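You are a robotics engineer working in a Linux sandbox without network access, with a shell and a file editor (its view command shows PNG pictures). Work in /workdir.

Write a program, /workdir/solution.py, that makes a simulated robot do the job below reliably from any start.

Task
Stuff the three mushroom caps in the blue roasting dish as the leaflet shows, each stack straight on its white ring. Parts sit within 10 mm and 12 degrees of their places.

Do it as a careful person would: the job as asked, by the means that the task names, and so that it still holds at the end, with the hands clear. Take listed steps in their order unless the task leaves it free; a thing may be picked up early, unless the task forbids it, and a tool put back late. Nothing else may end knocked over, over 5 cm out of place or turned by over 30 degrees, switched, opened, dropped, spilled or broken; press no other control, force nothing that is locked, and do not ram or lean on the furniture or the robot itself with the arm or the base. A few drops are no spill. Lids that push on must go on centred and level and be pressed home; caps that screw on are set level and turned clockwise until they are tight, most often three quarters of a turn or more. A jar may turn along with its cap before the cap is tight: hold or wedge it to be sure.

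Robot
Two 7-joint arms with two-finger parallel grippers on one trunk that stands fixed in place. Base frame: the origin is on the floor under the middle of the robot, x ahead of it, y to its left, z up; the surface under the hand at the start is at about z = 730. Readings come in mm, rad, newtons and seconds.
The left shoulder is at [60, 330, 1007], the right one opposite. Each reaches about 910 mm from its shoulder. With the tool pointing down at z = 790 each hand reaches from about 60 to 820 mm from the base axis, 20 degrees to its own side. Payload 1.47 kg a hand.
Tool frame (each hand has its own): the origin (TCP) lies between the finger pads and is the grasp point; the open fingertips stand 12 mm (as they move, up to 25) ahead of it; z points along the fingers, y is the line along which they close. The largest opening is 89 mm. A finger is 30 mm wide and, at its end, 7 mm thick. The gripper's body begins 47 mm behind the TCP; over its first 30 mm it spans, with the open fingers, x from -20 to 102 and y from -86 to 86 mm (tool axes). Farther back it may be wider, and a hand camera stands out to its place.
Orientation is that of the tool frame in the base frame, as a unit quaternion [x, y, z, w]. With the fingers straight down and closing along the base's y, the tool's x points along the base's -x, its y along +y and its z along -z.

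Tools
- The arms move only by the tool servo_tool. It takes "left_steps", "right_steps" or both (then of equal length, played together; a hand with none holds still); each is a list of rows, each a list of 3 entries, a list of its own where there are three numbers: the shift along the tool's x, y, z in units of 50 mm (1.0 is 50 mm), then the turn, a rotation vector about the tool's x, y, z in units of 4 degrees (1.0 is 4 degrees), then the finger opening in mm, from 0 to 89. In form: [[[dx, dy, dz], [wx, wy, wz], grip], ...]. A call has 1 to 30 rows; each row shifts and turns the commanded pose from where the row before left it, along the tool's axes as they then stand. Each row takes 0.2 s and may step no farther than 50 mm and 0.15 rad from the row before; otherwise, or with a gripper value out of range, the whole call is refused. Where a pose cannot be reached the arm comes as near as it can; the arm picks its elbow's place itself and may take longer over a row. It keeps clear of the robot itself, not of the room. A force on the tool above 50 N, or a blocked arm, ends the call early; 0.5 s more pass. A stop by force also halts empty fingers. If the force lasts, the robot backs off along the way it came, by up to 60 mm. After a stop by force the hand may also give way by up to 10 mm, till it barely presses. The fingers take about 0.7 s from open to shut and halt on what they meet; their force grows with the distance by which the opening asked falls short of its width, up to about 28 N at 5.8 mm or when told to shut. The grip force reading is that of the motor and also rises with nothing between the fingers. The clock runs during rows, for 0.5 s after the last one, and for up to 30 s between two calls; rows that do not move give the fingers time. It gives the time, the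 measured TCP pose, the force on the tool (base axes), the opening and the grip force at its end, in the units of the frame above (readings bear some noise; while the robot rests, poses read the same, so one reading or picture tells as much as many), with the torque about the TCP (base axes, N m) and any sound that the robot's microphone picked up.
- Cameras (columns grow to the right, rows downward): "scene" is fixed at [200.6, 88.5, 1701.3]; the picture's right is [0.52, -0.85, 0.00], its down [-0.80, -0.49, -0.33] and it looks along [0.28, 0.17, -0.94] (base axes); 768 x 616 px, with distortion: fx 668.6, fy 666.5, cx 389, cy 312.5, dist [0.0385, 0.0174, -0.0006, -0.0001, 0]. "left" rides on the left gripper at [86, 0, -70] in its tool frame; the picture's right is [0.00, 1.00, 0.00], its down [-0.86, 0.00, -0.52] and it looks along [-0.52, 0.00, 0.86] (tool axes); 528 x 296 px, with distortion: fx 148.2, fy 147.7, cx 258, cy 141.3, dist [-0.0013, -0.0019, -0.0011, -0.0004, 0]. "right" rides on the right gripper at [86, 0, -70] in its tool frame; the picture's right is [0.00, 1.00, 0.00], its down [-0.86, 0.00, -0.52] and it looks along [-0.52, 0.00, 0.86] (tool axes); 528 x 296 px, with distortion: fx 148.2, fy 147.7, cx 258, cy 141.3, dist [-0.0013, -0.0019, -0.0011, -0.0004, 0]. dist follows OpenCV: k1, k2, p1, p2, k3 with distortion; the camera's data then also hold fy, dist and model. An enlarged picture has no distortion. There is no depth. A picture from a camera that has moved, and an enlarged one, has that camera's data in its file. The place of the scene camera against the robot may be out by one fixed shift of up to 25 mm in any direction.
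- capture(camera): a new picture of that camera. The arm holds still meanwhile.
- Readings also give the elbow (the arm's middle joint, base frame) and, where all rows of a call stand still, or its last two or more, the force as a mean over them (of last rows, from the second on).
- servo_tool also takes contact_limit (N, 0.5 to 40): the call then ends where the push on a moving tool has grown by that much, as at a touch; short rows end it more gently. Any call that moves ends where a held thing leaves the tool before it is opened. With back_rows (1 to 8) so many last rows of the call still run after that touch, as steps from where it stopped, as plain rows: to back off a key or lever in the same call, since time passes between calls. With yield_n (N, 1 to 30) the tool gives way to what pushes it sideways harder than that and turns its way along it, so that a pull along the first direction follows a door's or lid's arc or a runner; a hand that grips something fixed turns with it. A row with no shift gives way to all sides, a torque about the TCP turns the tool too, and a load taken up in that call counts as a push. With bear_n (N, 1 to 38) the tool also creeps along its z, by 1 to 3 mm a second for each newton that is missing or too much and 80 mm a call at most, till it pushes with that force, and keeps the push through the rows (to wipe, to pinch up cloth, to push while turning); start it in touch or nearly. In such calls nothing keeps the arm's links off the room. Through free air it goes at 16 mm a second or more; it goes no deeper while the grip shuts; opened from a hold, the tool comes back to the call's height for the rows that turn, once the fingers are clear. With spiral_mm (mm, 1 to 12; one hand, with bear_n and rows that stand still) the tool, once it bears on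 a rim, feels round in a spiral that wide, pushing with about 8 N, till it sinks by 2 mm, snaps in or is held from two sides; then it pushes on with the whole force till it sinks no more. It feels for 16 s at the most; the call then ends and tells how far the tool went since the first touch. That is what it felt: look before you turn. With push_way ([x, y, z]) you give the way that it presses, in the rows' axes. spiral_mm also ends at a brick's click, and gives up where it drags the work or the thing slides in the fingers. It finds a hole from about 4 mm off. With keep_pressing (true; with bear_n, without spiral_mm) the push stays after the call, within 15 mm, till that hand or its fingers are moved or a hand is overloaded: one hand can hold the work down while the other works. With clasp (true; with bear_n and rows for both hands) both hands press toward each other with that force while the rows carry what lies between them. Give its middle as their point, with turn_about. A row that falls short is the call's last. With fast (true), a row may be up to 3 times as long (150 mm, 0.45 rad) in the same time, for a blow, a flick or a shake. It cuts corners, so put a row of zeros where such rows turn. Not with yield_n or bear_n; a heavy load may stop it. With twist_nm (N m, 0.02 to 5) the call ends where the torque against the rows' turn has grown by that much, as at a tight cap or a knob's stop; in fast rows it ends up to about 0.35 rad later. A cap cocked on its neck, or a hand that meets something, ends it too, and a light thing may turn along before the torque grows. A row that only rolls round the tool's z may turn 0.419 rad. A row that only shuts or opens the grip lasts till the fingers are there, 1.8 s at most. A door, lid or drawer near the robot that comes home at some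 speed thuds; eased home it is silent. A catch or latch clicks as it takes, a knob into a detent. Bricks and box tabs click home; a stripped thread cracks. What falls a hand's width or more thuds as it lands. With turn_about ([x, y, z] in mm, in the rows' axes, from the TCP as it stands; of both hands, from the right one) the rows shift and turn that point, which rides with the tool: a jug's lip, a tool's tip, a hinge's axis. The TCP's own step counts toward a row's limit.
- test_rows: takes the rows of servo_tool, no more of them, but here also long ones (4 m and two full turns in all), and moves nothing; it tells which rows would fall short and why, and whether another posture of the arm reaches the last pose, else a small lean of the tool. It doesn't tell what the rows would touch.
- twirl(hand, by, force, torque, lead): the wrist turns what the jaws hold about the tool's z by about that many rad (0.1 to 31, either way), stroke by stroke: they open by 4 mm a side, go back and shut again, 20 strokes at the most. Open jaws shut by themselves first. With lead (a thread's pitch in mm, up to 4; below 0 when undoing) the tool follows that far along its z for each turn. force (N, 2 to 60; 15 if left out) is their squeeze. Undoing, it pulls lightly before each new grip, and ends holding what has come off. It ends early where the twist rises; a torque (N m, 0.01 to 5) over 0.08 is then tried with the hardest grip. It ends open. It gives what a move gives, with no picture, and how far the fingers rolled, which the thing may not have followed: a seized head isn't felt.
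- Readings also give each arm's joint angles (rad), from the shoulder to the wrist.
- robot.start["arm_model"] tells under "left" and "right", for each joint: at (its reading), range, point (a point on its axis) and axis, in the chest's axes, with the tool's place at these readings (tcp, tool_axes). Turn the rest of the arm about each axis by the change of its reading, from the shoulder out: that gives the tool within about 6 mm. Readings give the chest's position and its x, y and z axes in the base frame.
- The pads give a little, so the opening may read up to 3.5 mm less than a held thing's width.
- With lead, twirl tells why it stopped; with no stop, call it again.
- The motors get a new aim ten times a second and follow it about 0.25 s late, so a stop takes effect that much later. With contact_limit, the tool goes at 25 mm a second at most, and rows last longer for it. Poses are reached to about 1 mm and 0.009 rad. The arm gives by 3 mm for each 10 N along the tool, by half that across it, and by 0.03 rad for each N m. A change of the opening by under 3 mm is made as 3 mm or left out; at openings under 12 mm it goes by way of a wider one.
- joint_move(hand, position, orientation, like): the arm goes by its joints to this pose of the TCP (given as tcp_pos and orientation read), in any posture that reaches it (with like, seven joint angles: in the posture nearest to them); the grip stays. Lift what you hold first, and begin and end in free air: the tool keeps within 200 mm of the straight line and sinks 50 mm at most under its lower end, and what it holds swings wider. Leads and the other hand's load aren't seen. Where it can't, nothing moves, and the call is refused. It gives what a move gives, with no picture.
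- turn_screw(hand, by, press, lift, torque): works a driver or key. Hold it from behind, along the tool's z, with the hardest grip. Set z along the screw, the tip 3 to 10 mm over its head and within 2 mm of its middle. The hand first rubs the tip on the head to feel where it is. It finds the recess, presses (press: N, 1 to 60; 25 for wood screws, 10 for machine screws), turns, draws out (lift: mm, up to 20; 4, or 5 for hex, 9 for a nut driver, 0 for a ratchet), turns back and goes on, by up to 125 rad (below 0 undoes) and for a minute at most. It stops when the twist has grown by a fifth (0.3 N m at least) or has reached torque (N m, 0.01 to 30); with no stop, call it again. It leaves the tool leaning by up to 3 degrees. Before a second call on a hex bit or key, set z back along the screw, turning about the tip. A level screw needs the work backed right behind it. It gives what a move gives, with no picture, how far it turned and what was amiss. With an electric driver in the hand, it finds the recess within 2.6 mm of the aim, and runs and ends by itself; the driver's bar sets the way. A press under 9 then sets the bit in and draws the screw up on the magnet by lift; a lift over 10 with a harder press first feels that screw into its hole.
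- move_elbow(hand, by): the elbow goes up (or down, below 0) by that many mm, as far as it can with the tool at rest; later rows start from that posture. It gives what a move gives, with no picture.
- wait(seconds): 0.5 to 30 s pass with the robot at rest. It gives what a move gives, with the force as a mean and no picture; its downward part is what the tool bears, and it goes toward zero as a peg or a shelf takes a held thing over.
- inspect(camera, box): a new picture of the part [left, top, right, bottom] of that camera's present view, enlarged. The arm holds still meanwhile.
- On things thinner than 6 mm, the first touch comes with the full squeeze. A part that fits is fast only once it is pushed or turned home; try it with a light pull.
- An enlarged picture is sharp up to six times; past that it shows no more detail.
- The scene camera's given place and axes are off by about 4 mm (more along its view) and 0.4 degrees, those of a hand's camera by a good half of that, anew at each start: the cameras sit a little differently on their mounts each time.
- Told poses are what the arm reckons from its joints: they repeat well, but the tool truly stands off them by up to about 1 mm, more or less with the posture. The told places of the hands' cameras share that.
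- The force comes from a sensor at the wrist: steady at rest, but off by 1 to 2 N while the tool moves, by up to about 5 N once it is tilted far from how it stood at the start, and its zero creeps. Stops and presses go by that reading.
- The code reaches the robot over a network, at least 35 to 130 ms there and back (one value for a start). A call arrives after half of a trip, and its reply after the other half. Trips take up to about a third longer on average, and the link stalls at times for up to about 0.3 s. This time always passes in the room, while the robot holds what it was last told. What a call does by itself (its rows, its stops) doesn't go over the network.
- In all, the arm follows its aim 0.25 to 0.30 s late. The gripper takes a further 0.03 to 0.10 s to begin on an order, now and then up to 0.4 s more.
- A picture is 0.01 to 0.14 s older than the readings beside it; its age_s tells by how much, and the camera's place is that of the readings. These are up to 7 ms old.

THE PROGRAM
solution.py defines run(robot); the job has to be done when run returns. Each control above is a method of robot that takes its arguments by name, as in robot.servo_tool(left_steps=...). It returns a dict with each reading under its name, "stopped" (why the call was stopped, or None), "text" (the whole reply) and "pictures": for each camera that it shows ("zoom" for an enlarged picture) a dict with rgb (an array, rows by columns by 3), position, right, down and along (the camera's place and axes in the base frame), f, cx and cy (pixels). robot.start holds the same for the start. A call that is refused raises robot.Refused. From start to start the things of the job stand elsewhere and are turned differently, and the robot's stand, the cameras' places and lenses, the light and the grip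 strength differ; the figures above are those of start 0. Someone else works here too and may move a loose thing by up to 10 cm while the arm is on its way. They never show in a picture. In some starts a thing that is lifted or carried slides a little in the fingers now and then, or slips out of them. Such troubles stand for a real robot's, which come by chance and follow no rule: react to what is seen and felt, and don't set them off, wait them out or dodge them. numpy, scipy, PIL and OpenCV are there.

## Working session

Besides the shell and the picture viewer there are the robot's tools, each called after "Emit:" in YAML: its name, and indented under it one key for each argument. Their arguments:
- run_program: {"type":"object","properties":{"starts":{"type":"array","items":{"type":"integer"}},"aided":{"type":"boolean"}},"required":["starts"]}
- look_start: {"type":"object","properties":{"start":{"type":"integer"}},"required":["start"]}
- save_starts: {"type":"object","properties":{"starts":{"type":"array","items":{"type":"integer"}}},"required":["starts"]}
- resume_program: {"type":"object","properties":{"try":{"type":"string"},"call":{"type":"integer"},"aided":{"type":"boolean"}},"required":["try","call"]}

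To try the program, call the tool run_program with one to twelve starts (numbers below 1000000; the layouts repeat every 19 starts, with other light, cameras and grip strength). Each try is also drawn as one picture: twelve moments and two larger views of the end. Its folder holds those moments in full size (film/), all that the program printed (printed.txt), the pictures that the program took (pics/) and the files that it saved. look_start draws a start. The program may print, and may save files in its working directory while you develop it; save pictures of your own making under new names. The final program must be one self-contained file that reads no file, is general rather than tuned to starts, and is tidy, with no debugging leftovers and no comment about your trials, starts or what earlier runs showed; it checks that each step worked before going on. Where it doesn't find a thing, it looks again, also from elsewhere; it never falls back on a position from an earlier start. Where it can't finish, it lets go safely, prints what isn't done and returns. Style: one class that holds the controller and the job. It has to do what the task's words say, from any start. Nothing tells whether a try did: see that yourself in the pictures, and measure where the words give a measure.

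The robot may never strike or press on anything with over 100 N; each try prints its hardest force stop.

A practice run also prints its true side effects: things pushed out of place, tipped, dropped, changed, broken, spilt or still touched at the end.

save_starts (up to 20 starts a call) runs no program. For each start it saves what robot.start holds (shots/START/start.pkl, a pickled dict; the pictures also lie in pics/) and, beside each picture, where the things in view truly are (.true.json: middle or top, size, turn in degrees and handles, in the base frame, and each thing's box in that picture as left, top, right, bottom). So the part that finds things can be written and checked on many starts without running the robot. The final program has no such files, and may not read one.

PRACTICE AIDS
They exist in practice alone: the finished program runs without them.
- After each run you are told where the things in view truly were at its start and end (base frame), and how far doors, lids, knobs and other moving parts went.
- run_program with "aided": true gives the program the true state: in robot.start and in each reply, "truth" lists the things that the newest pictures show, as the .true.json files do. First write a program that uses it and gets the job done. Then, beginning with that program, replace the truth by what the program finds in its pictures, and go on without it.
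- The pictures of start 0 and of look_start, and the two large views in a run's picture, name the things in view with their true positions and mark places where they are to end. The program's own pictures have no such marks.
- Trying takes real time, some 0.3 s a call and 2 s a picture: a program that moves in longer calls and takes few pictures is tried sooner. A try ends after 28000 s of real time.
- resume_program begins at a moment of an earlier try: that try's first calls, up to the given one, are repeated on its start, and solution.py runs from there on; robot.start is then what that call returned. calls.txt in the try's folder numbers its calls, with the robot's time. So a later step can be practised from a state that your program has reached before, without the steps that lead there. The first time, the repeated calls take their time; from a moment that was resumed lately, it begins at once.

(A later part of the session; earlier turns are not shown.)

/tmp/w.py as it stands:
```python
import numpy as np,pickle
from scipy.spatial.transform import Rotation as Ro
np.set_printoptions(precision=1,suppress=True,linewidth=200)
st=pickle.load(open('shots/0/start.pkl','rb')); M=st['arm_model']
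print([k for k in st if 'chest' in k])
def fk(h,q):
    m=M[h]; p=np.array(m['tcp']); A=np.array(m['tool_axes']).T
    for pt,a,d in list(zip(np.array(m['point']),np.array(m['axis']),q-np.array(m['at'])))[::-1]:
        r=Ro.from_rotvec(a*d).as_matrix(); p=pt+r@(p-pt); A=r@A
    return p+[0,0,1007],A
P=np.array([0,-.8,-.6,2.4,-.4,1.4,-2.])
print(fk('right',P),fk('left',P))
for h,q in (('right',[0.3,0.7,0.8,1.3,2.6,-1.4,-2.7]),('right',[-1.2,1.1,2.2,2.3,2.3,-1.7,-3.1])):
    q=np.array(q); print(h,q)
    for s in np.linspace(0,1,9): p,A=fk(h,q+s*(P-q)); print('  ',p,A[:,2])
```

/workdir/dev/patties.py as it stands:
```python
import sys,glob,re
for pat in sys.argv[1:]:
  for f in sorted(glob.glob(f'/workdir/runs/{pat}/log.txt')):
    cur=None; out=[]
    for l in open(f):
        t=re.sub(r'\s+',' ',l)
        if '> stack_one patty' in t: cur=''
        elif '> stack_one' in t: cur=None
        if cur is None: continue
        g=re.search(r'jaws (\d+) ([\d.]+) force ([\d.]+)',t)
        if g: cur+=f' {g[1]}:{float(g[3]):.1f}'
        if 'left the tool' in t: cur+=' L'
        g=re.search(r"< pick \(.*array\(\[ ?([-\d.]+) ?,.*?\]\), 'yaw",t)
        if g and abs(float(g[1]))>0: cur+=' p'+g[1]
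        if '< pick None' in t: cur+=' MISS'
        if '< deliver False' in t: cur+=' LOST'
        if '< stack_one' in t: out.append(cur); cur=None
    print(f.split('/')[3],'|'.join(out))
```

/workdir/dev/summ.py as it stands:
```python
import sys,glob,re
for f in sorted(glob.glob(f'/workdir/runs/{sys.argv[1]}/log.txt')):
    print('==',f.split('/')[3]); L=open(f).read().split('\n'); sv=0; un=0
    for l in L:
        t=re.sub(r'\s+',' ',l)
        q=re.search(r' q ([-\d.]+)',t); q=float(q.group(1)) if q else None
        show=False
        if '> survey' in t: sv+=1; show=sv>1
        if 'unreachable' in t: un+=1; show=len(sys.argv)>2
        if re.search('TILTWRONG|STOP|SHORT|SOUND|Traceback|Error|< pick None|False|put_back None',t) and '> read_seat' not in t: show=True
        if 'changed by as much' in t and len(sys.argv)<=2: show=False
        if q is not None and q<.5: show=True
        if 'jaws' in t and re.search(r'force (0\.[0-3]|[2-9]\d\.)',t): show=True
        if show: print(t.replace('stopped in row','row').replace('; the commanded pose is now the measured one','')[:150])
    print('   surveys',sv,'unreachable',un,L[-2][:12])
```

```bash
cd /workdir; python3 dev/patties.py '027_*'; sed -i 's/02\[01245\]/027/' /tmp/w.py 2>/dev/null; python3 dev/summ.py '027_*' | grep -v "fit read_seat\|fit locate.*q 0.4" | cut -c1-130 | head -70
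```

```text
027_start143  55:2.6 L| 55:1.1 p0.2| L 55:0.9 p0.5
027_start144  55:1.5| 55:1.1 p0.2 L 55:0.1 LOST| 55:1.0 55:0.1 MISS| 55:1.1 55:0.1 MISS| 54:1.9| 54:2.1 p0.3 L 54:0.1 LOST| 55:1.1
027_start146  55:1.0 p0.2| 55:1.4 55:0.1 LOST| 55:1.9| 55:1.4 p-0.3
027_start203  55:1.5 p0.2| 55:1.6| 55:1.6 p-0.3
027_start204  55:0.9 p0.2| 55:1.3 p0.5| 55:2.0 p0.5
027_start220  55:1.7| MISS| 55:1.4 p0.2||||||||||||
027_start222  55:1.4 p0.2| 55:1.2| 55:1.6 p-0.2
027_start223  55:1.6 p0.2| 55:1.5 p0.5| 55:1.2 p0.3
== 027_start143
 92 107.1 STOP left row 10 (left hand): the held thing left the tool [536.7 165.5 821.1]
 93 107.1 fit check_hold cap 1 q 0.11 [557. 202.3 795.1] tilt 3 from guess [-1. 0.4 1.8] err [19. 20.3 49.1] tt 0 
 97 111.5 jaws 9 7.6 force 0.03
 97 111.5 < deliver False cpu 0.2 
 97 111.5 < stack_one False cpu 2.4 
 97 111.5 > survey 
 318 348.3 STOP right row 7 (right hand): the held thing left the tool [ 635.1 -230.9 807.3]
 420 459.5 STOP right row 1 (right hand): the held thing left the tool [ 830.5 -154.5 759.3]
   surveys 2 unreachable 0  775  842.3 
== 027_start144
 286 319.2 STOP right row 7 (right hand): the held thing left the tool [587.7 -92.3 817.6]
 287 319.2 fit check_hold patty 1 q 0.25 [586.1 -92.6 804.3] tilt 12 from guess [0.8 1.1 5.1] err [ 0.1 34.4 60.3] tt 10 
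 291 323.8 jaws 55 54.7 force 0.15
 291 323.8 < deliver False cpu 0.2 
 291 323.8 < stack_one False cpu 2.9 
 291 323.8 > survey 
 368 415.9 tilt 0 true 10 TILTWRONG
 385 445.5 fit check_hold patty 1 q 0.33 [ 593.6 -129.3 777.7] tilt 5 from guess [ 8.2 -1.1 -7. ] err [ 8.6 -2.3 33.7] tt 11 
 389 450.2 jaws 55 54.7 force 0.05
 389 450.2 < pick None cpu 0.9 
 424 490.8 fit check_hold patty 1 q 0.28 [ 831.5 -171.7 774.4] tilt 2 from guess [ 5.8 1.4 -5. ] err [ 4.5 1.3 35.4] tt 0 
 428 495.4 jaws 55 54.7 force 0.08
 428 495.4 < pick None cpu 0.5 
 507 596.6 STOP right row 11 (right hand): the held thing left the tool [575.8 48.5 808. ]
 508 596.6 fit check_hold patty 1 q 0.29 [578.7 47.5 784.6] tilt 1 from guess [ 3.4 0.1 -2.9] err [ 6.7 -5.5 45.6] tt 0 
 512 601.2 jaws 54 54.0 force 0.05
 512 601.2 < deliver False cpu 0.2 
 512 601.2 < stack_one False cpu 2.6 
 512 601.2 > survey 
   surveys 3 unreachable 0  939 1064.5 
== 027_start146
 188 219.5 STOP left row 6 (left hand): the held thing left the tool [500.4 137.3 828.9]
 189 219.5 fit check_hold cap 1 q 0.25 [535.5 160.4 801.2] tilt 9 from guess [ 2.6 -3. 2.5] err [45.5 57.4 56.2] tt 0 
 193 224.1 jaws 9 9.2 force 0.05
 193 224.1 < deliver False cpu 0.2 
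 193 224.1 < stack_one False cpu 2.4 
 193 224.1 > survey 
 281 324.0 STOP left row 4 (left hand): the held thing left the tool [541.3 203. 829.4]
 282 324.0 fit check_hold cap 1 q 0.21 [540.6 162.2 796.1] tilt 16 from guess [ 5.5 -0.5 -3.1] err [ 10.6 -11.8 50.1] tt 0 
 286 328.6 jaws 9 9.7 force 0.08
 286 328.6 < deliver False cpu 0.2 
 286 328.6 < stack_one False cpu 2.3 
 286 328.6 > survey 
 481 571.4 fit check_hold patty 1 q 0.31 [543.8 157.5 780.1] tilt 2 from guess [ 8.3 -5.4 -7.1] err [ 6.8 -12.5 41.1] tt 0 
 485 576.3 jaws 55 54.3 force 0.08
 485 576.3 < deliver False cpu 0.3 
 485 576.3 < stack_one False cpu 3.3 
 485 576.3 > survey 
   surveys 4 unreachable 0  966 1132.7 
== 027_start203
   surveys 1 unreachable 0  679  814.5 
== 027_start204
 125 139.8 fit pick cap 1 q 0.14 [542.9 67.6 745.5] tilt 0 from guess [-0.8 16.5 0. ] err [ 22.9 -70.4 0.5] tt 0 
 125 139.8 < pick None cpu 0.2 
 186 208.6 fit locate cap 3 q 0.22 [528.3 66.4 774.3] tilt 42 from guess [-15.5 15.2 28.9] err [ 8.3 -71.6 29.3] tt 0 
 186 208.6 fit locate cap 3 q 0.31 [529.8 146.2 736.9] tilt 38 from guess [ 1.5 79.8 -37.4] err [ 9.8 8.2 -8.1] tt 0 
 186 208.6 < stack_one False cpu 0.7 
 186 208.6 > survey 
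 474 531.6 STOP left row 8 (left hand): the held thing left the tool [586.7 66. 817.7]
 475 531.6 fit check_hold tomato 1 q 0.34 [585.4 66.6 795.9] tilt 13 from guess [-1.1 0. -0.1] err [24.4 1.6 59.9] tt 0 
 479 536.0 jaws 48 47.9 force 0.03
 479 536.0 < deliver False cpu 0.2 
 479 536.0 < stack_one False cpu 2.6 
 479 536.0 > survey 
 587 650.8 > survey 
 616 683.6 > survey 
 645 723.3 > survey 
 674 762.9 > survey 
 703 800.6 > survey 
```

```bash
cd /workdir; sed 's/  */ /g' runs/027_start220/log.txt | awk '($1>=205 && $1<=440)' | grep -v "read_seat\|check_hold\|< deliver T\|stack_one T\|seat_shift" | cut -c1-200; echo; sed 's/  */ /g' runs/027_start204/log.txt | awk '($1>=470 && $1<=800)' | grep -v "check_hold\|< deliver T\|stack_one T\|> survey\|< read" | cut -c1-260
```

```text
 208 238.2 > stack_one patty [ 683. -217. 745.7] -> [693.3 -47.6 735.9]
 217 243.9 fit locate patty 3 q 0.59 [ 687.7 -216.6 746.8] tilt 4 from guess [4.7 0.4 1.1] err [ 0.7 0.4 -0.2] tt 0 
 217 243.9 > pick 
 221 248.9 fit pick patty 1 q 0.57 [ 687.7 -215.9 746.5] tilt 0 from guess [-0.3 0.4 -0. ] err [ 0.7 1.1 -0.5] tt 0 
 228 258.9 jaws 55 55.8 force 1.67
 230 261.2 < pick ('right', 'cost 1.6', array([-0., 0., 18.]), array([ 0., 0., -1.]), 'yaw -160') cpu 0.6 
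 230 261.2 > deliver 
 254 286.9 > stack_one patty [ 811. -171. 745.7] -> [687.3 56.1 737.3]
 263 293.5 fit locate patty 3 q 0.64 [ 827.2 -170.2 738.8] tilt 3 from guess [16.2 0.8 -6.9] err [ 1.2 0.8 -0.2] tt 0 
 263 293.5 fit locate patty 3 q 0.65 [ 827.1 -170.2 738.8] tilt 2 from guess [-0.1 -0. -0. ] err [ 1.1 0.8 -0.2] tt 0 
 263 293.5 > pick 
 267 298.7 fit pick patty 1 q 0.06 [ 825.8 -166.7 738.6] tilt 0 from guess [-1.3 3.6 0. ] err [-92.2 18.3 -0.4] tt 0 
 267 298.7 < pick None cpu 0.4 
 267 298.7 > stack_one patty [ 597. -193. 745.7] -> [687.3 56.1 737.3]
 277 307.9 fit locate patty 3 q 0.58 [ 600.5 -192. 746.6] tilt 3 from guess [3.5 1. 0.9] err [ 0.5 1. -0.4] tt 0 
 277 307.9 > pick 
 281 312.8 fit pick patty 1 q 0.59 [ 600.1 -192.2 746.4] tilt 0 from guess [-0.8 -0.3 0. ] err [ 0.1 0.8 -0.6] tt 0 
 288 322.9 jaws 55 55.8 force 1.45
 290 324.9 < pick ('right', 'cost 4.0', array([-4.4, 0. , 18. ]), array([ 0.2, 0. , -1. ]), 'yaw -160') cpu 0.6 
 290 324.9 > deliver 
 315 355.4 > stack_one patty [ 827.1 -170.3 738.6] -> [680.7 161.7 737.6]
 328 373.8 fit locate patty 3 q 0.06 [ 837.1 -223.2 804. ] tilt 32 from guess [ 10. -52.9 65.5] err [-80.9 -38.2 65. ] tt 0 
 328 373.8 fit locate patty 3 q 0.04 [ 886.2 -220.5 789.7] tilt 23 from guess [ 49.1 2.7 -14.3] err [-31.8 -35.5 50.7] tt 0 
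 328 373.8 < stack_one False cpu 1.0 
 328 373.8 > survey 
 357 412.2 < survey True cpu 6.8 [('tomato', [415.0, -17.0, 748.0], 1.0), ('tomato', [385.0, 79.0, 748.0], 1.0), ('cheese', [493.0, -215.0, 747.0], 0.96), ('cheese', [379.0, -91.0, 747.0], 0.94), ('to
 357 412.2 > stack_one patty [ 897. -187. 745.7] -> [680.7 161.7 737.6]
 370 434.8 fit locate patty 3 q 0.63 [ 918.5 -184.4 739. ] tilt 1 from guess [21.5 2.6 -6.7] err [ 0.5 0.6 -0. ] tt 0 
 370 434.8 fit locate patty 3 q 0.63 [ 918.5 -184.4 739. ] tilt 1 from guess [0. 0. 0.] err [ 0.5 0.6 -0. ] tt 0 
 370 434.8 < stack_one False cpu 3.0 
 370 434.8 > survey 
 399 476.1 < survey True cpu 6.4 [('tomato', [385.0, 81.0, 748.0], 1.0), ('tomato', [415.0, -15.0, 748.0], 1.0), ('cheese', [493.0, -213.0, 747.0], 0.94), ('cheese', [379.0, -91.0, 747.0], 0.93), ('to
 399 476.1 > stack_one patty [ 897. -183. 745.7] -> [680.7 161.7 737.6]
 412 498.9 fit locate patty 3 q 0.63 [ 918.5 -184.4 739. ] tilt 1 from guess [21.5 -1.4 -6.7] err [0.5 0.6 0. ] tt 0 
 412 498.9 fit locate patty 3 q 0.63 [ 918.4 -184.3 739. ] tilt 1 from guess [-0. 0. 0.] err [0.4 0.7 0. ] tt 0 
 412 498.9 < stack_one False cpu 2.6 
 412 498.9 > survey 

 470 526.7 jaws 48 48.3 force 1.20
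 472 528.9 < pick ('left', 'cost 1.9', array([-4.4, 0. , 21. ]), array([ 0.2, 0. , -1. ]), 'yaw 140') cpu 0.4 
 472 528.9 > deliver 
 474 531.6 STOP left stopped in row 8 (left hand): the held thing left the tool; the commanded pose is now the measured one [586.7 66. 817.7]
 479 536.0 jaws 48 47.9 force 0.03
 479 536.0 < deliver False cpu 0.2 
 479 536.0 < stack_one False cpu 2.6 
 508 568.3 > read_seat (array([691. , -42.2, 736.1]), ['cap', 'patty'], False)
 521 587.0 fit read_seat tomato 3 q 0.55 [693.4 -43.8 764.1] tilt 17 from guess [ 2.1 -1.3 -9.9] err [ 132.4 -108.8 28.1] tt 0 
 521 587.0 fit read_seat tomato 3 q 0.56 [693.5 -42.8 763.3] tilt 15 from guess [ 0.1 1. -0.8] err [ 132.5 -107.8 27.3] tt 0 
 521 587.0 fit read_seat patty 3 q 0.62 [691.1 -42.8 758.3] tilt 1 from guess [-1. -0. -0.2] err [-0.9 1.2 0.3] tt 0 
 521 587.0 > read_seat (array([694.7, 63. , 736.1]), ['cap', 'patty'], False)
 534 603.8 fit read_seat tomato 3 q 0.57 [701.1 61.8 764.5] tilt 11 from guess [ 5. -0.5 -9.5] err [ 3.1 -106.2 -9.5] tt 0 
 534 603.8 fit read_seat tomato 3 q 0.57 [701.1 61.8 764.3] tilt 12 from guess [ 0.1 0. -0.2] err [ 3.1 -106.2 -9.7] tt 0 
 534 603.8 fit read_seat patty 3 q 0.63 [697.6 61.6 759.7] tilt 10 from guess [-0.7 -0.1 1.2] err [-0.4 0.6 0.7] tt 1 
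 534 603.8 > read_seat (array([696.9, 168.6, 736.2]), ['cap', 'patty', 'tomato'], False)
 543 608.3 fit read_seat tomato 3 q 0.92 [698.4 169.3 775.6] tilt 1 from guess [ 0.2 -0.6 1.6] err [0.4 1.3 1.6] tt 0 
 543 608.3 < survey True cpu 7.8 [('tomato', [415.0, -17.0, 748.0], 0.97), ('cheese', [417.0, -157.0, 747.0], 0.62), ('cheese', [417.0, -225.0, 747.0], 0.61), ('cheese', [417.0, -93.0, 747.0], 0.53)]
 543 608.3 > stack_one tomato [415. -17. 747.6] -> [694.9 63. 736. ]
 552 615.9 fit locate tomato 3 q 1.07 [417.1 -15.7 746.4] tilt 0 from guess [ 2.1 1.3 -1.2] err [0.1 0.3 0.4] tt 0 
 552 615.9 > pick 
 556 621.5 fit pick tomato 1 q 1.07 [417. -15.5 746.3] tilt 0 from guess [-0.1 0.2 -0. ] err [-0. 0.5 0.3] tt 0 
 563 630.5 jaws 48 48.3 force 1.68
 565 632.5 < pick ('left', 'cost 1.9', array([-4.4, 0. , 21. ]), array([ 0.2, 0. , -1. ]), 'yaw 100') cpu 0.4 
 565 632.5 > deliver 
 568 635.9 fit seat_shift patty 1 q 0.57 [699.8 61.4 758.5] tilt 0 from guess [ 2.3 -0.1 0. ] err [ 1.8 0.4 -0.5] tt 1 
 577 645.5 > read_seat (array([694.9, 63. , 736. ]), ['cap', 'patty'], True)
 587 650.8 fit read_seat tomato 3 q 0.93 [697. 62.6 775.1] tilt 2 from guess [0.7 0.4 1.1] err [1. 0.6 1.1] tt 1 
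 616 683.6 < survey True cpu 6.5 [('cheese', [417.0, -223.0, 747.0], 0.78), ('cheese', [419.0, -157.0, 747.0], 0.7), ('cheese', [417.0, -93.0, 747.0], 0.55)]
 645 723.3 < survey True cpu 6.2 [('cheese', [415.0, -223.0, 747.0], 0.71), ('cheese', [419.0, -157.0, 747.0], 0.58), ('cheese', [417.0, -91.0, 747.0], 0.57)]
 674 762.9 < survey True cpu 5.9 [('cheese', [417.0, -157.0, 747.0], 0.63), ('cheese', [417.0, -225.0, 747.0], 0.62), ('cheese', [417.0, -91.0, 747.0], 0.53)]
 703 800.6 < survey True cpu 5.7 [('cheese', [417.0, -223.0, 747.0], 0.78), ('cheese', [419.0, -157.0, 747.0], 0.69), ('cheese', [417.0, -91.0, 747.0], 0.5)]
 732 837.8 < survey True cpu 6.3 [('cheese', [415.0, -223.0, 747.0], 0.7), ('cheese', [417.0, -157.0, 747.0], 0.57), ('cheese', [417.0, -91.0, 747.0], 0.55)]
 761 877.0 < survey True cpu 6.5 [('cheese', [417.0, -157.0, 747.0], 0.64), ('cheese', [415.0, -225.0, 747.0], 0.63), ('cheese', [417.0, -91.0, 747.0], 0.54)]
 790 917.1 < survey True cpu 6.4 [('cheese', [417.0, -223.0, 747.0], 0.79), ('cheese', [419.0, -157.0, 747.0], 0.72), ('cheese', [417.0, -91.0, 747.0], 0.56), ('tomato', [555.0, 65.0, 748.0], 0.53)]
 790 917.1 > stack_one tomato [555. 65. 747.6] -> [690.5 -42.3 736.5]
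 799 929.3 fit locate tomato 3 q 1.04 [560.8 65.1 736.1] tilt 1 from guess [ 5.8 0.1 -11.5] err [-0.2 0.1 0.1] tt 0 
 799 929.3 > pick 
```

View /workdir/runs/027_start220/film.png

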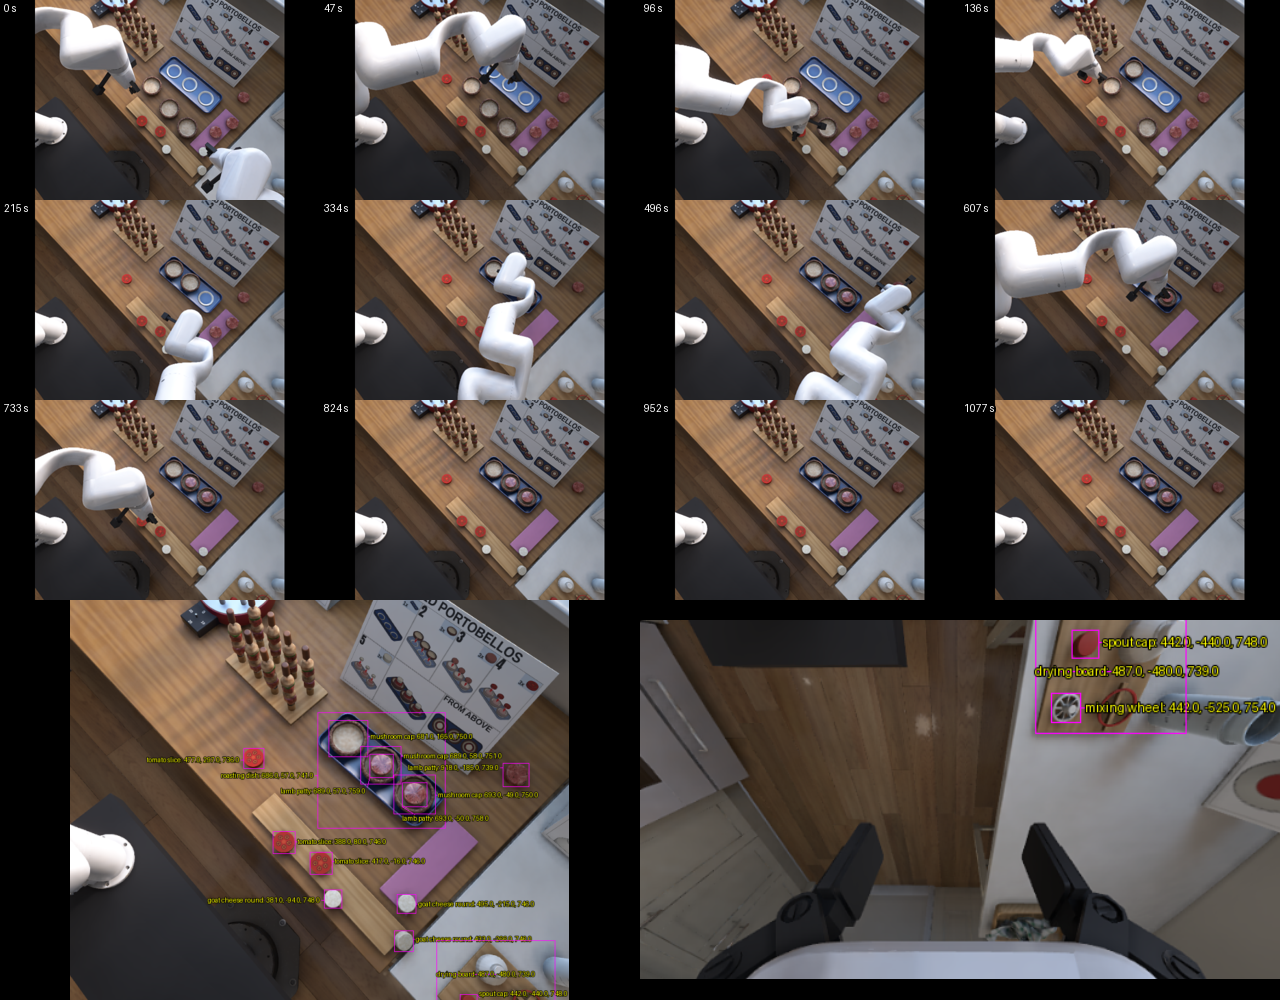

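```bash
cd /workdir/dev; wc -l main.py; sed -n 1,420p main.py
```

```text
1064 main.py
"""Stuffs three mushroom caps: a cap, a patty, a tomato slice and a cheese round on each white ring.

Lengths are in mm, in the base frame. A pose is a pair of the TCP's position and the tool's axes.
"""
from contextlib import suppress
from itertools import permutations, product
from types import SimpleNamespace as Record

import cv2
import numpy as np
from scipy.spatial import KDTree
from scipy.spatial.transform import Rotation

TABLE = 730.0
UP = np.array([0.0, 0.0, 1.0])
DOWN = np.diag([-1.0, 1.0, -1.0])
SIDES = {"left": 1.0, "right": -1.0}
SHOULDER = np.array([60.0, 330.0, 1007.0])
PARKING = np.array([250.0, 570.0, 1020.0])
PARKED_JOINTS = np.array([-0.03, -0.78, -0.64, 2.4, -0.44, 1.43, -2.02])
WIDE_OPEN = 89
HOVER = 42.0
HOPELESS = 100.0
FELT = 0.35
MOST_SURVEYS = 12
YAWS = np.radians(np.arange(0, 360, 10))
DISH = Record(length=335.0, width=125.0, floor=TABLE + 5, rim=TABLE + 22, spacing=105.0)
MAP = Record(origin=np.array([50.0, -850.0]), cell=2.0, shape=(550, 850))
LAYERS = ("cap", "patty", "tomato", "cheese")

# rounding and circles give the edges that a picture shows, weights and own how they are scored,
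# and sure the least score of a true match. base is the part's foot over the dish's floor in a stack.
# The fingertips end bite below the part's middle. openings: to come down, to hold, to let go.
PARTS = {
    "ring": Record(radius=38.0, height=4.0, rounding=0.0, circles=[(38.0, 2.0), (29.0, -2.0)],
                   weights=(1.0, 0.0, 1.0), own=0.0, sure=0.42, base=0.0),
    "cap": Record(radius=48.0, height=31.0, rounding=0.0, circles=[(38.8, 9.5)],
                  weights=(1.0, 1.0, 1.0), own=0.3, sure=0.48, base=0.0, bite=-3.5, openings=(34, 9, 26)),
    "patty": Record(radius=28.0, height=19.0, rounding=5.0, circles=[],
                    weights=(0.7, 1.0, 0.7), own=0.3, sure=0.42, base=14.0, bite=4.0, openings=(70, 55, 61)),
    "tomato": Record(radius=25.0, height=13.2, rounding=1.0, circles=[],
                     weights=(0.3, 1.0, 0.5), own=0.5, sure=0.65, base=32.4, bite=4.0, openings=(64, 48, 58)),
    "cheese": Record(radius=19.9, height=16.0, rounding=2.0, circles=[],
                     weights=(0.7, 0.5, 1.5), own=0.3, sure=0.52, base=45.0, bite=5.0, openings=(53, 37, 48)),
}


def unit(vectors):
    return vectors / np.maximum(np.linalg.norm(vectors, axis=-1, keepdims=True), 1e-9)


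def apart(first, second):
    """Distance as seen from above."""
    return np.linalg.norm((first - second)[..., :2], axis=-1)


def angle(first, second):
    return np.degrees(np.arccos(np.clip(first @ second, -1, 1)))


def soft(value, width):
    return 0.5 + 0.5 * np.tanh(value / width)


def turn(vector):
    return Rotation.from_rotvec(vector).as_matrix()


def swing(source, target):
    """Rotation vector of the shortest turn from one direction to another."""
    return unit(np.cross(source, target)) * np.radians(angle(source, target))


def tip_reach(opening):
    """How far the fingertips stand ahead of the TCP."""
    return np.sqrt(54.0 ** 2 - (opening / 2 - 9) ** 2) - 28.7


def circle(centre, normal, radius, count=24):
    steps = np.arange(count) * 2 * np.pi / count
    return centre + radius * np.c_[np.cos(steps), np.sin(steps), np.zeros(count)] @ turn(swing(UP, normal)).T


def rims(part):
    """Points round the foot and the top of a part."""
    shape = PARTS[part.kind]
    return np.concatenate([circle(part.centre + end * shape.height / 2 * part.normal, part.normal, shape.radius)
                           for end in (-1, 1)])


class MushroomStuffer:
    def __init__(self, robot):
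        self.robot = robot
        self.readings = dict(robot.start)
        self.opening = dict.fromkeys(SIDES, WIDE_OPEN)
        self.mounts = {hand: self.told_mount(hand) for hand in SIDES}
        self.mount_errors = {hand: np.zeros(3) for hand in SIDES}
        self.hand = None
        self.held = None
        self.dish = None
        self.seats = [Record(centre=None, stack=[], known=False, astray=None, shunned=[], mends=0) for _ in range(3)]
        self.loose = []
        self.empty_places = []
        self.tall = np.zeros((4, *MAP.shape), np.float32)
        self.surveys = 0
        self.level = 0

    # ------------------------------------------------------------------ moving

    def call(self, control, **arguments):
        reply = getattr(self.robot, control)(**arguments)
        self.readings.update(reply)
        return reply

    def pose(self, hand):
        return (np.array(self.readings[f"{hand}_tcp_pos"], float),
                Rotation.from_quat(self.readings[f"{hand}_orientation"]).as_matrix())

    @staticmethod
    def heading(hand, axes):
        """The tool's yaw, unwrapped to the range that the wrist turns through, and its lean."""
        lean = swing(-UP, axes[:, 2])
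        upright = turn(-lean) @ axes @ DOWN
        lowest = np.radians(-55)
        mirrored = SIDES[hand] * np.arctan2(upright[1, 0], upright[0, 0])
        return SIDES[hand] * ((mirrored - lowest) % (2 * np.pi) + lowest), lean

    def path(self, hand, corners, step, bend=0.13):
        """Poses from the hand's own through the corners, with a short halt at each."""
        poses, (position, axes) = [], self.pose(hand)
        for goal, goal_axes in corners:
            (yaw, lean), (goal_yaw, goal_lean) = self.heading(hand, axes), self.heading(hand, goal_axes)
            count = max(np.linalg.norm(goal - position) / step,
                        (abs(goal_yaw - yaw) + np.linalg.norm(goal_lean - lean)) / bend)
            if count > 0.02:
                poses += poses[-1:]
                for share in np.linspace(0, 1, int(np.ceil(count)) + 1)[1:]:
                    poses.append((position + share * (goal - position),
                                  turn(lean + share * (goal_lean - lean))
                                  @ turn(UP * (yaw + share * (goal_yaw - yaw))) @ DOWN))
                position, axes = goal, goal_axes
        return poses

    def rows(self, hand, poses):
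        rows, (position, axes) = [], self.pose(hand)
        for goal, goal_axes in poses:
            twist = Rotation.from_matrix(axes.T @ goal_axes).as_rotvec(degrees=True)
            rows.append([((goal - position) @ axes / 50).tolist(), (twist / 4).tolist(), self.opening[hand]])
            position, axes = goal, goal_axes
        return rows

    def move(self, hand, corners, step=40.0, **options):
        """Goes through the corners and tells whether the hand got to the last."""
        rows = self.rows(hand, self.path(hand, corners, step))
        for first in range(0, len(rows), 30):
            if self.call("servo_tool", **{f"{hand}_steps": rows[first:first + 30]}, **options)["stopped"]:
                return False
        position, axes = self.pose(hand)
        goal, goal_axes = corners[-1]
        return np.linalg.norm(position - goal) < 10 and np.abs(axes - goal_axes).max() < 0.06

    def reachable(self, hand, corners):
        rows = self.rows(hand, self.path(hand, corners, step=400.0, bend=1.0))
        try:
            return not rows or "would fall short" not in self.robot.test_rows(**{f"{hand}_steps": rows})["text"]
        except self.robot.Refused:
            return False

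    def set_jaws(self, hand, opening):
        self.opening[hand] = opening
        self.call("servo_tool", **{f"{hand}_steps": [[[0, 0, 0], [0, 0, 0], opening]]})

    def travel(self, hand, goal, then=()):
        """Goes to the goal by the lowest way that clears everything, if the poses after it are in reach too."""
        start, maps = self.pose(hand), self.height_maps()
        points = self.hand_points(self.opening[hand])
        if self.held:
            points = np.r_[points, rims(self.held)]
        ways = []
        for height in np.arange(min(start[0][2], goal[0][2]), max(start[0][2], goal[0][2], TABLE + 250) + 1, 10.0):
            corners = [(np.r_[p[:2], max(p[2], height)], axes) for p, axes in (start, goal)] + [goal]
            positions, axes = (np.array(a) for a in zip(goal, *self.path(hand, corners, step=15.0)))
            rising = (apart(positions, start[0]) < 1) & (abs(axes - start[1]).max((1, 2)) < 0.01)
            crowding = self.crowding(maps, points, positions, axes) * ~rising
            if crowding.max() < HOPELESS:
                ways.append((crowding.max() + crowding.sum() / 5 + height / 150, height, corners))
        for _, _, corners in sorted(ways)[:2] + ways[:1]:
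            if self.reachable(hand, corners + list(then)):
                return self.move(hand, corners, step=22.0 if self.held else 45.0)
        return False

    def upright(self, hand, axes):
        return turn(UP * self.heading(hand, axes)[0]) @ DOWN

    def wrist_flipped(self, hand):
        return self.readings[f"{hand}_joint angles"][5] < 0

    def turn_joints(self, hand, share):
        """Turns all joints this share of the way to the parked posture, if the hand is high enough for it."""
        joints = np.array(self.readings[f"{hand}_joint angles"])
        joints += share * (PARKED_JOINTS - joints)
        model = self.robot.start["arm_model"][hand]
        position, axes = np.array(model["tcp"]), np.array(model["tool_axes"]).T
        for point, axis, change in zip(model["point"][::-1], model["axis"][::-1], (joints - model["at"])[::-1]):
            rotation = turn(change * np.array(axis))
            position, axes = point + rotation @ (position - point), rotation @ axes
        position = position + self.readings["chest position"]
        if min(position[2], self.pose(hand)[0][2]) > TABLE + 230:
            with suppress(self.robot.Refused):
                self.call("joint_move", hand=hand, position=position.tolist(), like=joints.tolist(),
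                          orientation=Rotation.from_matrix(axes).as_quat().tolist())

    def park(self, hand):
        """Draws the hand in and to its side, and brings the arm to its usual posture there."""
        position, axes = self.pose(hand)
        goal = PARKING * [1, SIDES[hand], 1]
        if np.linalg.norm(position - goal) < 25:
            return
        height = max(position[2], TABLE + 240)
        drawn_in = np.r_[np.clip(position[0], 330.0, 400.0), SIDES[hand] * max(SIDES[hand] * position[1], 0.0), height]
        if not self.travel(hand, (drawn_in, self.upright(hand, axes))):
            self.move(hand, [(np.r_[position[:2], height], axes)], step=20.0)
            self.move(hand, [(drawn_in, self.upright(hand, axes))], step=20.0, contact_limit=10.0)
        if self.wrist_flipped(hand):
            self.turn_joints(hand, 0.6)
        self.opening[hand] = WIDE_OPEN
        self.move(hand, [(goal, turn(UP * SIDES[hand] * np.pi / 2) @ DOWN)], step=48.0)
        self.turn_joints(hand, 1.0)

    def use(self, hand):
        """One hand works at a time; the other waits at the side. Parking also rights a flipped wrist."""
        if self.hand and (self.hand != hand or self.wrist_flipped(hand)):
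            self.park(self.hand)
        self.hand = hand

    # ---------------------------------------------------------------- pictures

    def told_mount(self, hand):
        """The hand camera with its place and axes in the tool frame."""
        position, axes = self.pose(hand)
        mount = self.make_view(self.robot.start["pictures"][hand])
        mount.position, mount.axes = (mount.position - position) @ axes, mount.axes @ axes
        return mount

    @staticmethod
    def project(view, points):
        local = (np.asarray(points) - view.position) @ view.axes.T
        depth = np.maximum(local[..., 2], 1.0)
        x, y = local[..., 0] / depth, local[..., 1] / depth
        spread = np.minimum(x * x + y * y, 5.0)
        gain = 1 + view.dist[0] * spread + view.dist[1] * spread ** 2
        return np.stack([view.cx + view.fx * x * gain, view.cy + view.fy * y * gain], -1)

    def sample(self, view, image, points):
        return cv2.remap(image, self.project(view, points).astype(np.float32), None, cv2.INTER_LINEAR)

    @staticmethod
    def make_view(picture):
        """A picture with its camera, its tones (light, rose, warm) and a mask of what isn't covered."""
        red, green, blue = np.log(picture["rgb"].astype(np.float32) + 10).transpose(2, 0, 1)
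        return Record(position=np.array(picture["position"], float), rgb=picture["rgb"],
                      axes=np.array([picture[key] for key in ("right", "down", "along")], float),
                      fx=picture["f"], fy=picture.get("fy", picture["f"]), cx=picture["cx"], cy=picture["cy"],
                      dist=picture.get("dist", (0.0, 0.0)), clear=np.ones(red.shape, np.float32),
                      tone=np.dstack([(red + green + blue) / 3, red + blue - 2 * green, red - blue]))

    def cover(self, view, points):
        """Masks what lies behind these points of the tool frame."""
        pixels = self.project(view, view.pose[0] + np.array(points) @ view.pose[1].T)
        cv2.fillConvexPoly(view.clear, cv2.convexHull(pixels.astype(np.int32)), 0)

    def hand_view(self, hand, picture, pose, opening):
        view = self.make_view(picture)
        view.pose, view.opening = pose, opening
        view.position = view.position + pose[1] @ self.mount_errors[hand]
        gap, tip = opening / 2, tip_reach(opening)
        self.cover(view, list(product((-20, 32), (-62, 62), (-46, -56))))
        pad = [(gap - 1, tip + 1), (gap + 9, tip + 1), (gap - 1, tip - 50), (gap + 19, tip - 32)]
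        link = [(gap - 3, tip - 50), (gap + 22, tip - 34), (85, -50), (20, -50)]
        for side, profile in product((-1, 1), (pad, link)):
            self.cover(view, [(x, side * y, z) for x in (-17, 17) for y, z in profile])
        return view

    def snap(self, hand, point=None, radius=0.0):
        """A view from the hand: the whole picture, or enlarged round a point."""
        if point is None:
            picture = self.call("capture", camera=hand)["pictures"][hand]
        else:
            mount, (position, axes) = self.mounts[hand], self.pose(hand)
            local = (point - position) @ axes
            size = np.array(mount.rgb.shape[1::-1])
            depth = max((local - mount.position) @ mount.axes[2], 50.0)
            middle = np.clip(self.project(mount, local), 10, size - 10)
            half = mount.fx * radius / depth * size / size[1]
            box = np.r_[np.maximum(middle - half, 0), np.minimum(middle + half, size)]
            picture = self.call("inspect", camera=hand, box=box.astype(int).tolist())["pictures"]["zoom"]
        return self.hand_view(hand, picture, self.pose(hand), self.readings[f"{hand}_grip_width"])

    def mount_error(self, view):
        """How far the camera sits off the view's place (tool axes), from the edges of the open fingers."""
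        gap, tip = view.opening / 2 + 0.75, tip_reach(view.opening)
        edges = [((15, gap + 2.5, tip), (15, gap + 6, tip), (0.5, 0, 0.5)),
                 ((10, gap, tip - 0.8), (-11, gap, tip - 0.8), (0, -1, 0)),
                 ((15, gap + 7, tip - 3), (15, gap + 7, tip - 15), (0, 1, 0)),
                 ((-15, gap, tip - 5), (-15, gap, tip - 20), (0, -1, 0))]
        points = np.concatenate([np.linspace(first, last, 8) for first, last, _ in edges])
        outward = np.repeat([out for _, _, out in edges], 8, axis=0)
        position, axes = view.pose
        points, outward = (np.r_[one, one * [1, -1, 1]] @ axes.T for one in (points, outward))
        cube = np.array(list(product(np.linspace(-1, 1, 13), repeat=3)))
        error = np.zeros(3)
        for span, width in ((9.0, 1.5), (3.0, 0.6), (1.0, 0.4)):
            light = cv2.GaussianBlur(view.rgb.mean(2).astype(np.float32), (0, 0), max(0.7, width * view.fx / 160))
            guesses = error + span * cube
            seen = position + points - (guesses @ axes.T)[:, None]
            inner, outer, beyond = (self.sample(view, light, seen + k * outward) for k in (-width, width, 3.0))
            error = guesses[((outer - inner) / (beyond + 30)).clip(-1, 1).mean(1).argmax()]
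        return error

    def stereo(self, first, second):
        """Points in space from two views taken side by side."""
        if (second.position - first.position) @ first.axes[0] < 0:
            first, second = second, first
        baseline = np.linalg.norm(second.position - first.position)
        right = unit(second.position - first.position)
        down = unit(np.cross(first.axes[2], right))
        rows, columns = np.mgrid[-140:110, -330:270]
        rays = (columns[..., None] * right + rows[..., None] * down) / first.fx + np.cross(right, down)
        images, clear = [], []
        for view in (first, second):
            far = view.position + 1000 * rays
            images.append(self.sample(view, view.rgb, far))
            clear.append(self.sample(view, cv2.erode(view.clear, np.ones((5, 5)), borderValue=0), far) > 0.99)
        matcher = cv2.StereoSGBM_create(0, 64, 5, P1=400, P2=2400, disp12MaxDiff=1, uniquenessRatio=12,
                                        speckleWindowSize=40, speckleRange=1)
        shift = matcher.compute(*images) / 16.0
        grey = cv2.GaussianBlur(images[0].mean(2), (0, 0), 1.0)
        texture = cv2.blur(np.abs(cv2.Sobel(grey, -1, 1, 0)) / 8, (5, 5))
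        partner = np.take_along_axis(clear[1], (columns + 330 - shift).astype(int).clip(0, 599), 1)
        good = (shift > 5) & (texture > 1.5) & clear[0] & partner
        points = first.position + rays[good] * (first.fx * baseline / shift[good])[:, None]
        return points[np.linalg.norm(points - first.position, axis=1) > 170]

    # ---------------------------------------------------------- finding things

    @staticmethod
    def likeness(kind, tone):
        """How well a tone matches the colour of a kind of thing, from 0 to 1."""
        light, rose, warm = tone[..., 0], tone[..., 1], tone[..., 2]
        if kind in ("patty", "tomato"):
            return soft(rose - 0.27, 0.1) * soft(warm - 0.2, 0.1)
        if kind == "dish":
            return soft(-0.3 - warm, 0.1) * soft(0.35 - rose, 0.1)
        neutral = soft((0.28 if kind == "cap" else 0.17) - warm, 0.08) * soft(warm + 0.28, 0.08)
        return neutral * soft(0.13 - rose, 0.06) * soft(light - 4.45, 0.25)

    @staticmethod
    def make_grid(lowest, highest, step):
        x, y = np.meshgrid(*[np.arange(a, b, step) for a, b in zip(lowest, highest)], indexing="ij")
        return np.dstack([x, y, np.full_like(x, DISH.rim)])

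    def top_view(self, view, grid):
        """The view's tones on a level grid, where it sees the grid, and how well."""
        sight = view.position - grid
        clear = (self.sample(view, view.clear, grid) > 0.99).astype(np.float32)
        return self.sample(view, view.tone, grid), clear, (300 * sight[..., 2] / (sight ** 2).sum(-1)) ** 2

    def find_dish(self, views, lowest, highest, step):
        """The blue rectangle of the dish's size: its centre, its long axis and the way to its front."""
        grid = self.make_grid(lowest, highest, step)
        total = weight = 1e-6
        for view in views:
            tone, clear, worth = self.top_view(view, grid)
            total, weight = total + self.likeness("dish", tone) * clear * worth, weight + clear * worth
        blue = (total / np.maximum(weight, 1e-3)).astype(np.float32)
        half = int(200 / step)
        x, y = step * np.mgrid[-half:half + 1, -half:half + 1]
        best = Record(score=0.3, centre=None)
        for yaw in np.radians(np.arange(0, 180, 2)):
            beyond = np.maximum(abs(x * np.cos(yaw) + y * np.sin(yaw)) - DISH.length / 2,
                                abs(y * np.cos(yaw) - x * np.sin(yaw)) - DISH.width / 2)
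            bands = [(beyond > low) & (beyond <= high) for low, high in ((-100, 0), (-14, 0), (0, 14))]
            kernel = sum(gain * band / band.sum() for gain, band in zip((0.2, 0.8, -1.0), bands))
            score = cv2.filter2D(blue, -1, kernel, borderType=cv2.BORDER_CONSTANT)
            if score.max() > best.score:
                best = Record(score=score.max(), centre=grid[np.unravel_index(score.argmax(), score.shape)],
                              along=np.array([np.cos(yaw), np.sin(yaw), 0.0]),
                              front=np.array([-np.sin(yaw), np.cos(yaw), 0.0]))
        return None if best.centre is None else best

    def disc_scores(self, tone, clear, step):
        """For each grid point, how much it looks like the middle of a red, a white or a hollow round."""
        x, y = step * np.mgrid[-24:25, -24:25]
        radii = np.hypot(x, y)

        def mean(image, inner, outer, sector=True):
            kernel = ((radii >= inner) & (radii <= outer) & sector).astype(np.float32)
            kernel /= kernel.sum()
            seen, total = (cv2.filter2D(a, -1, kernel, borderType=cv2.BORDER_CONSTANT) for a in (clear, image * clear))
            return np.where(seen > 0.6, total / np.maximum(seen, 0.6), np.nan)

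        red, white, pale = (self.likeness(kind, tone) for kind in ("patty", "cheese", "cap"))
        around = [mean(white, 26, 34, sector) for sector in (x > abs(y), -x > abs(y), y > abs(x), -y > abs(x))]
        lip = mean(tone[..., 0], 24, 33) - mean(tone[..., 0], 40, 46)
        return np.array([
            np.minimum(mean(red, 0, 20) + 0.25, mean(red, 18, 26) + 0.1).clip(0, 1) - mean(red, 33, 41),
            np.minimum(mean(white, 0, 10), mean(white, 10, 18)) - (np.mean(around, 0) + np.max(around, 0)) / 2,
            np.minimum(mean(pale, 0, 18), mean(pale, 18, 35)) * np.tanh(2 * lip) - mean(pale, 41, 46) / 2,
            mean((tone[..., 1] + tone[..., 2]) / 2, 0, 22)])

    def spot_parts(self, views):
        """Rough places of all that looks like a part, the likeliest first."""
        step = 2.0
        grid = self.make_grid(self.dish.centre[:2] - [460, 480], self.dish.centre[:2] + [280, 480], step)
        total = weight = 0.0
        for view in views:
            tone, clear, worth = self.top_view(view, grid)
            scores = self.disc_scores(tone, clear, step)
            total, weight = total + np.nan_to_num(scores) * worth, weight + np.isfinite(scores) * worth
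        *scores, redness = (total / np.maximum(weight, 0.1)).astype(np.float32)
```

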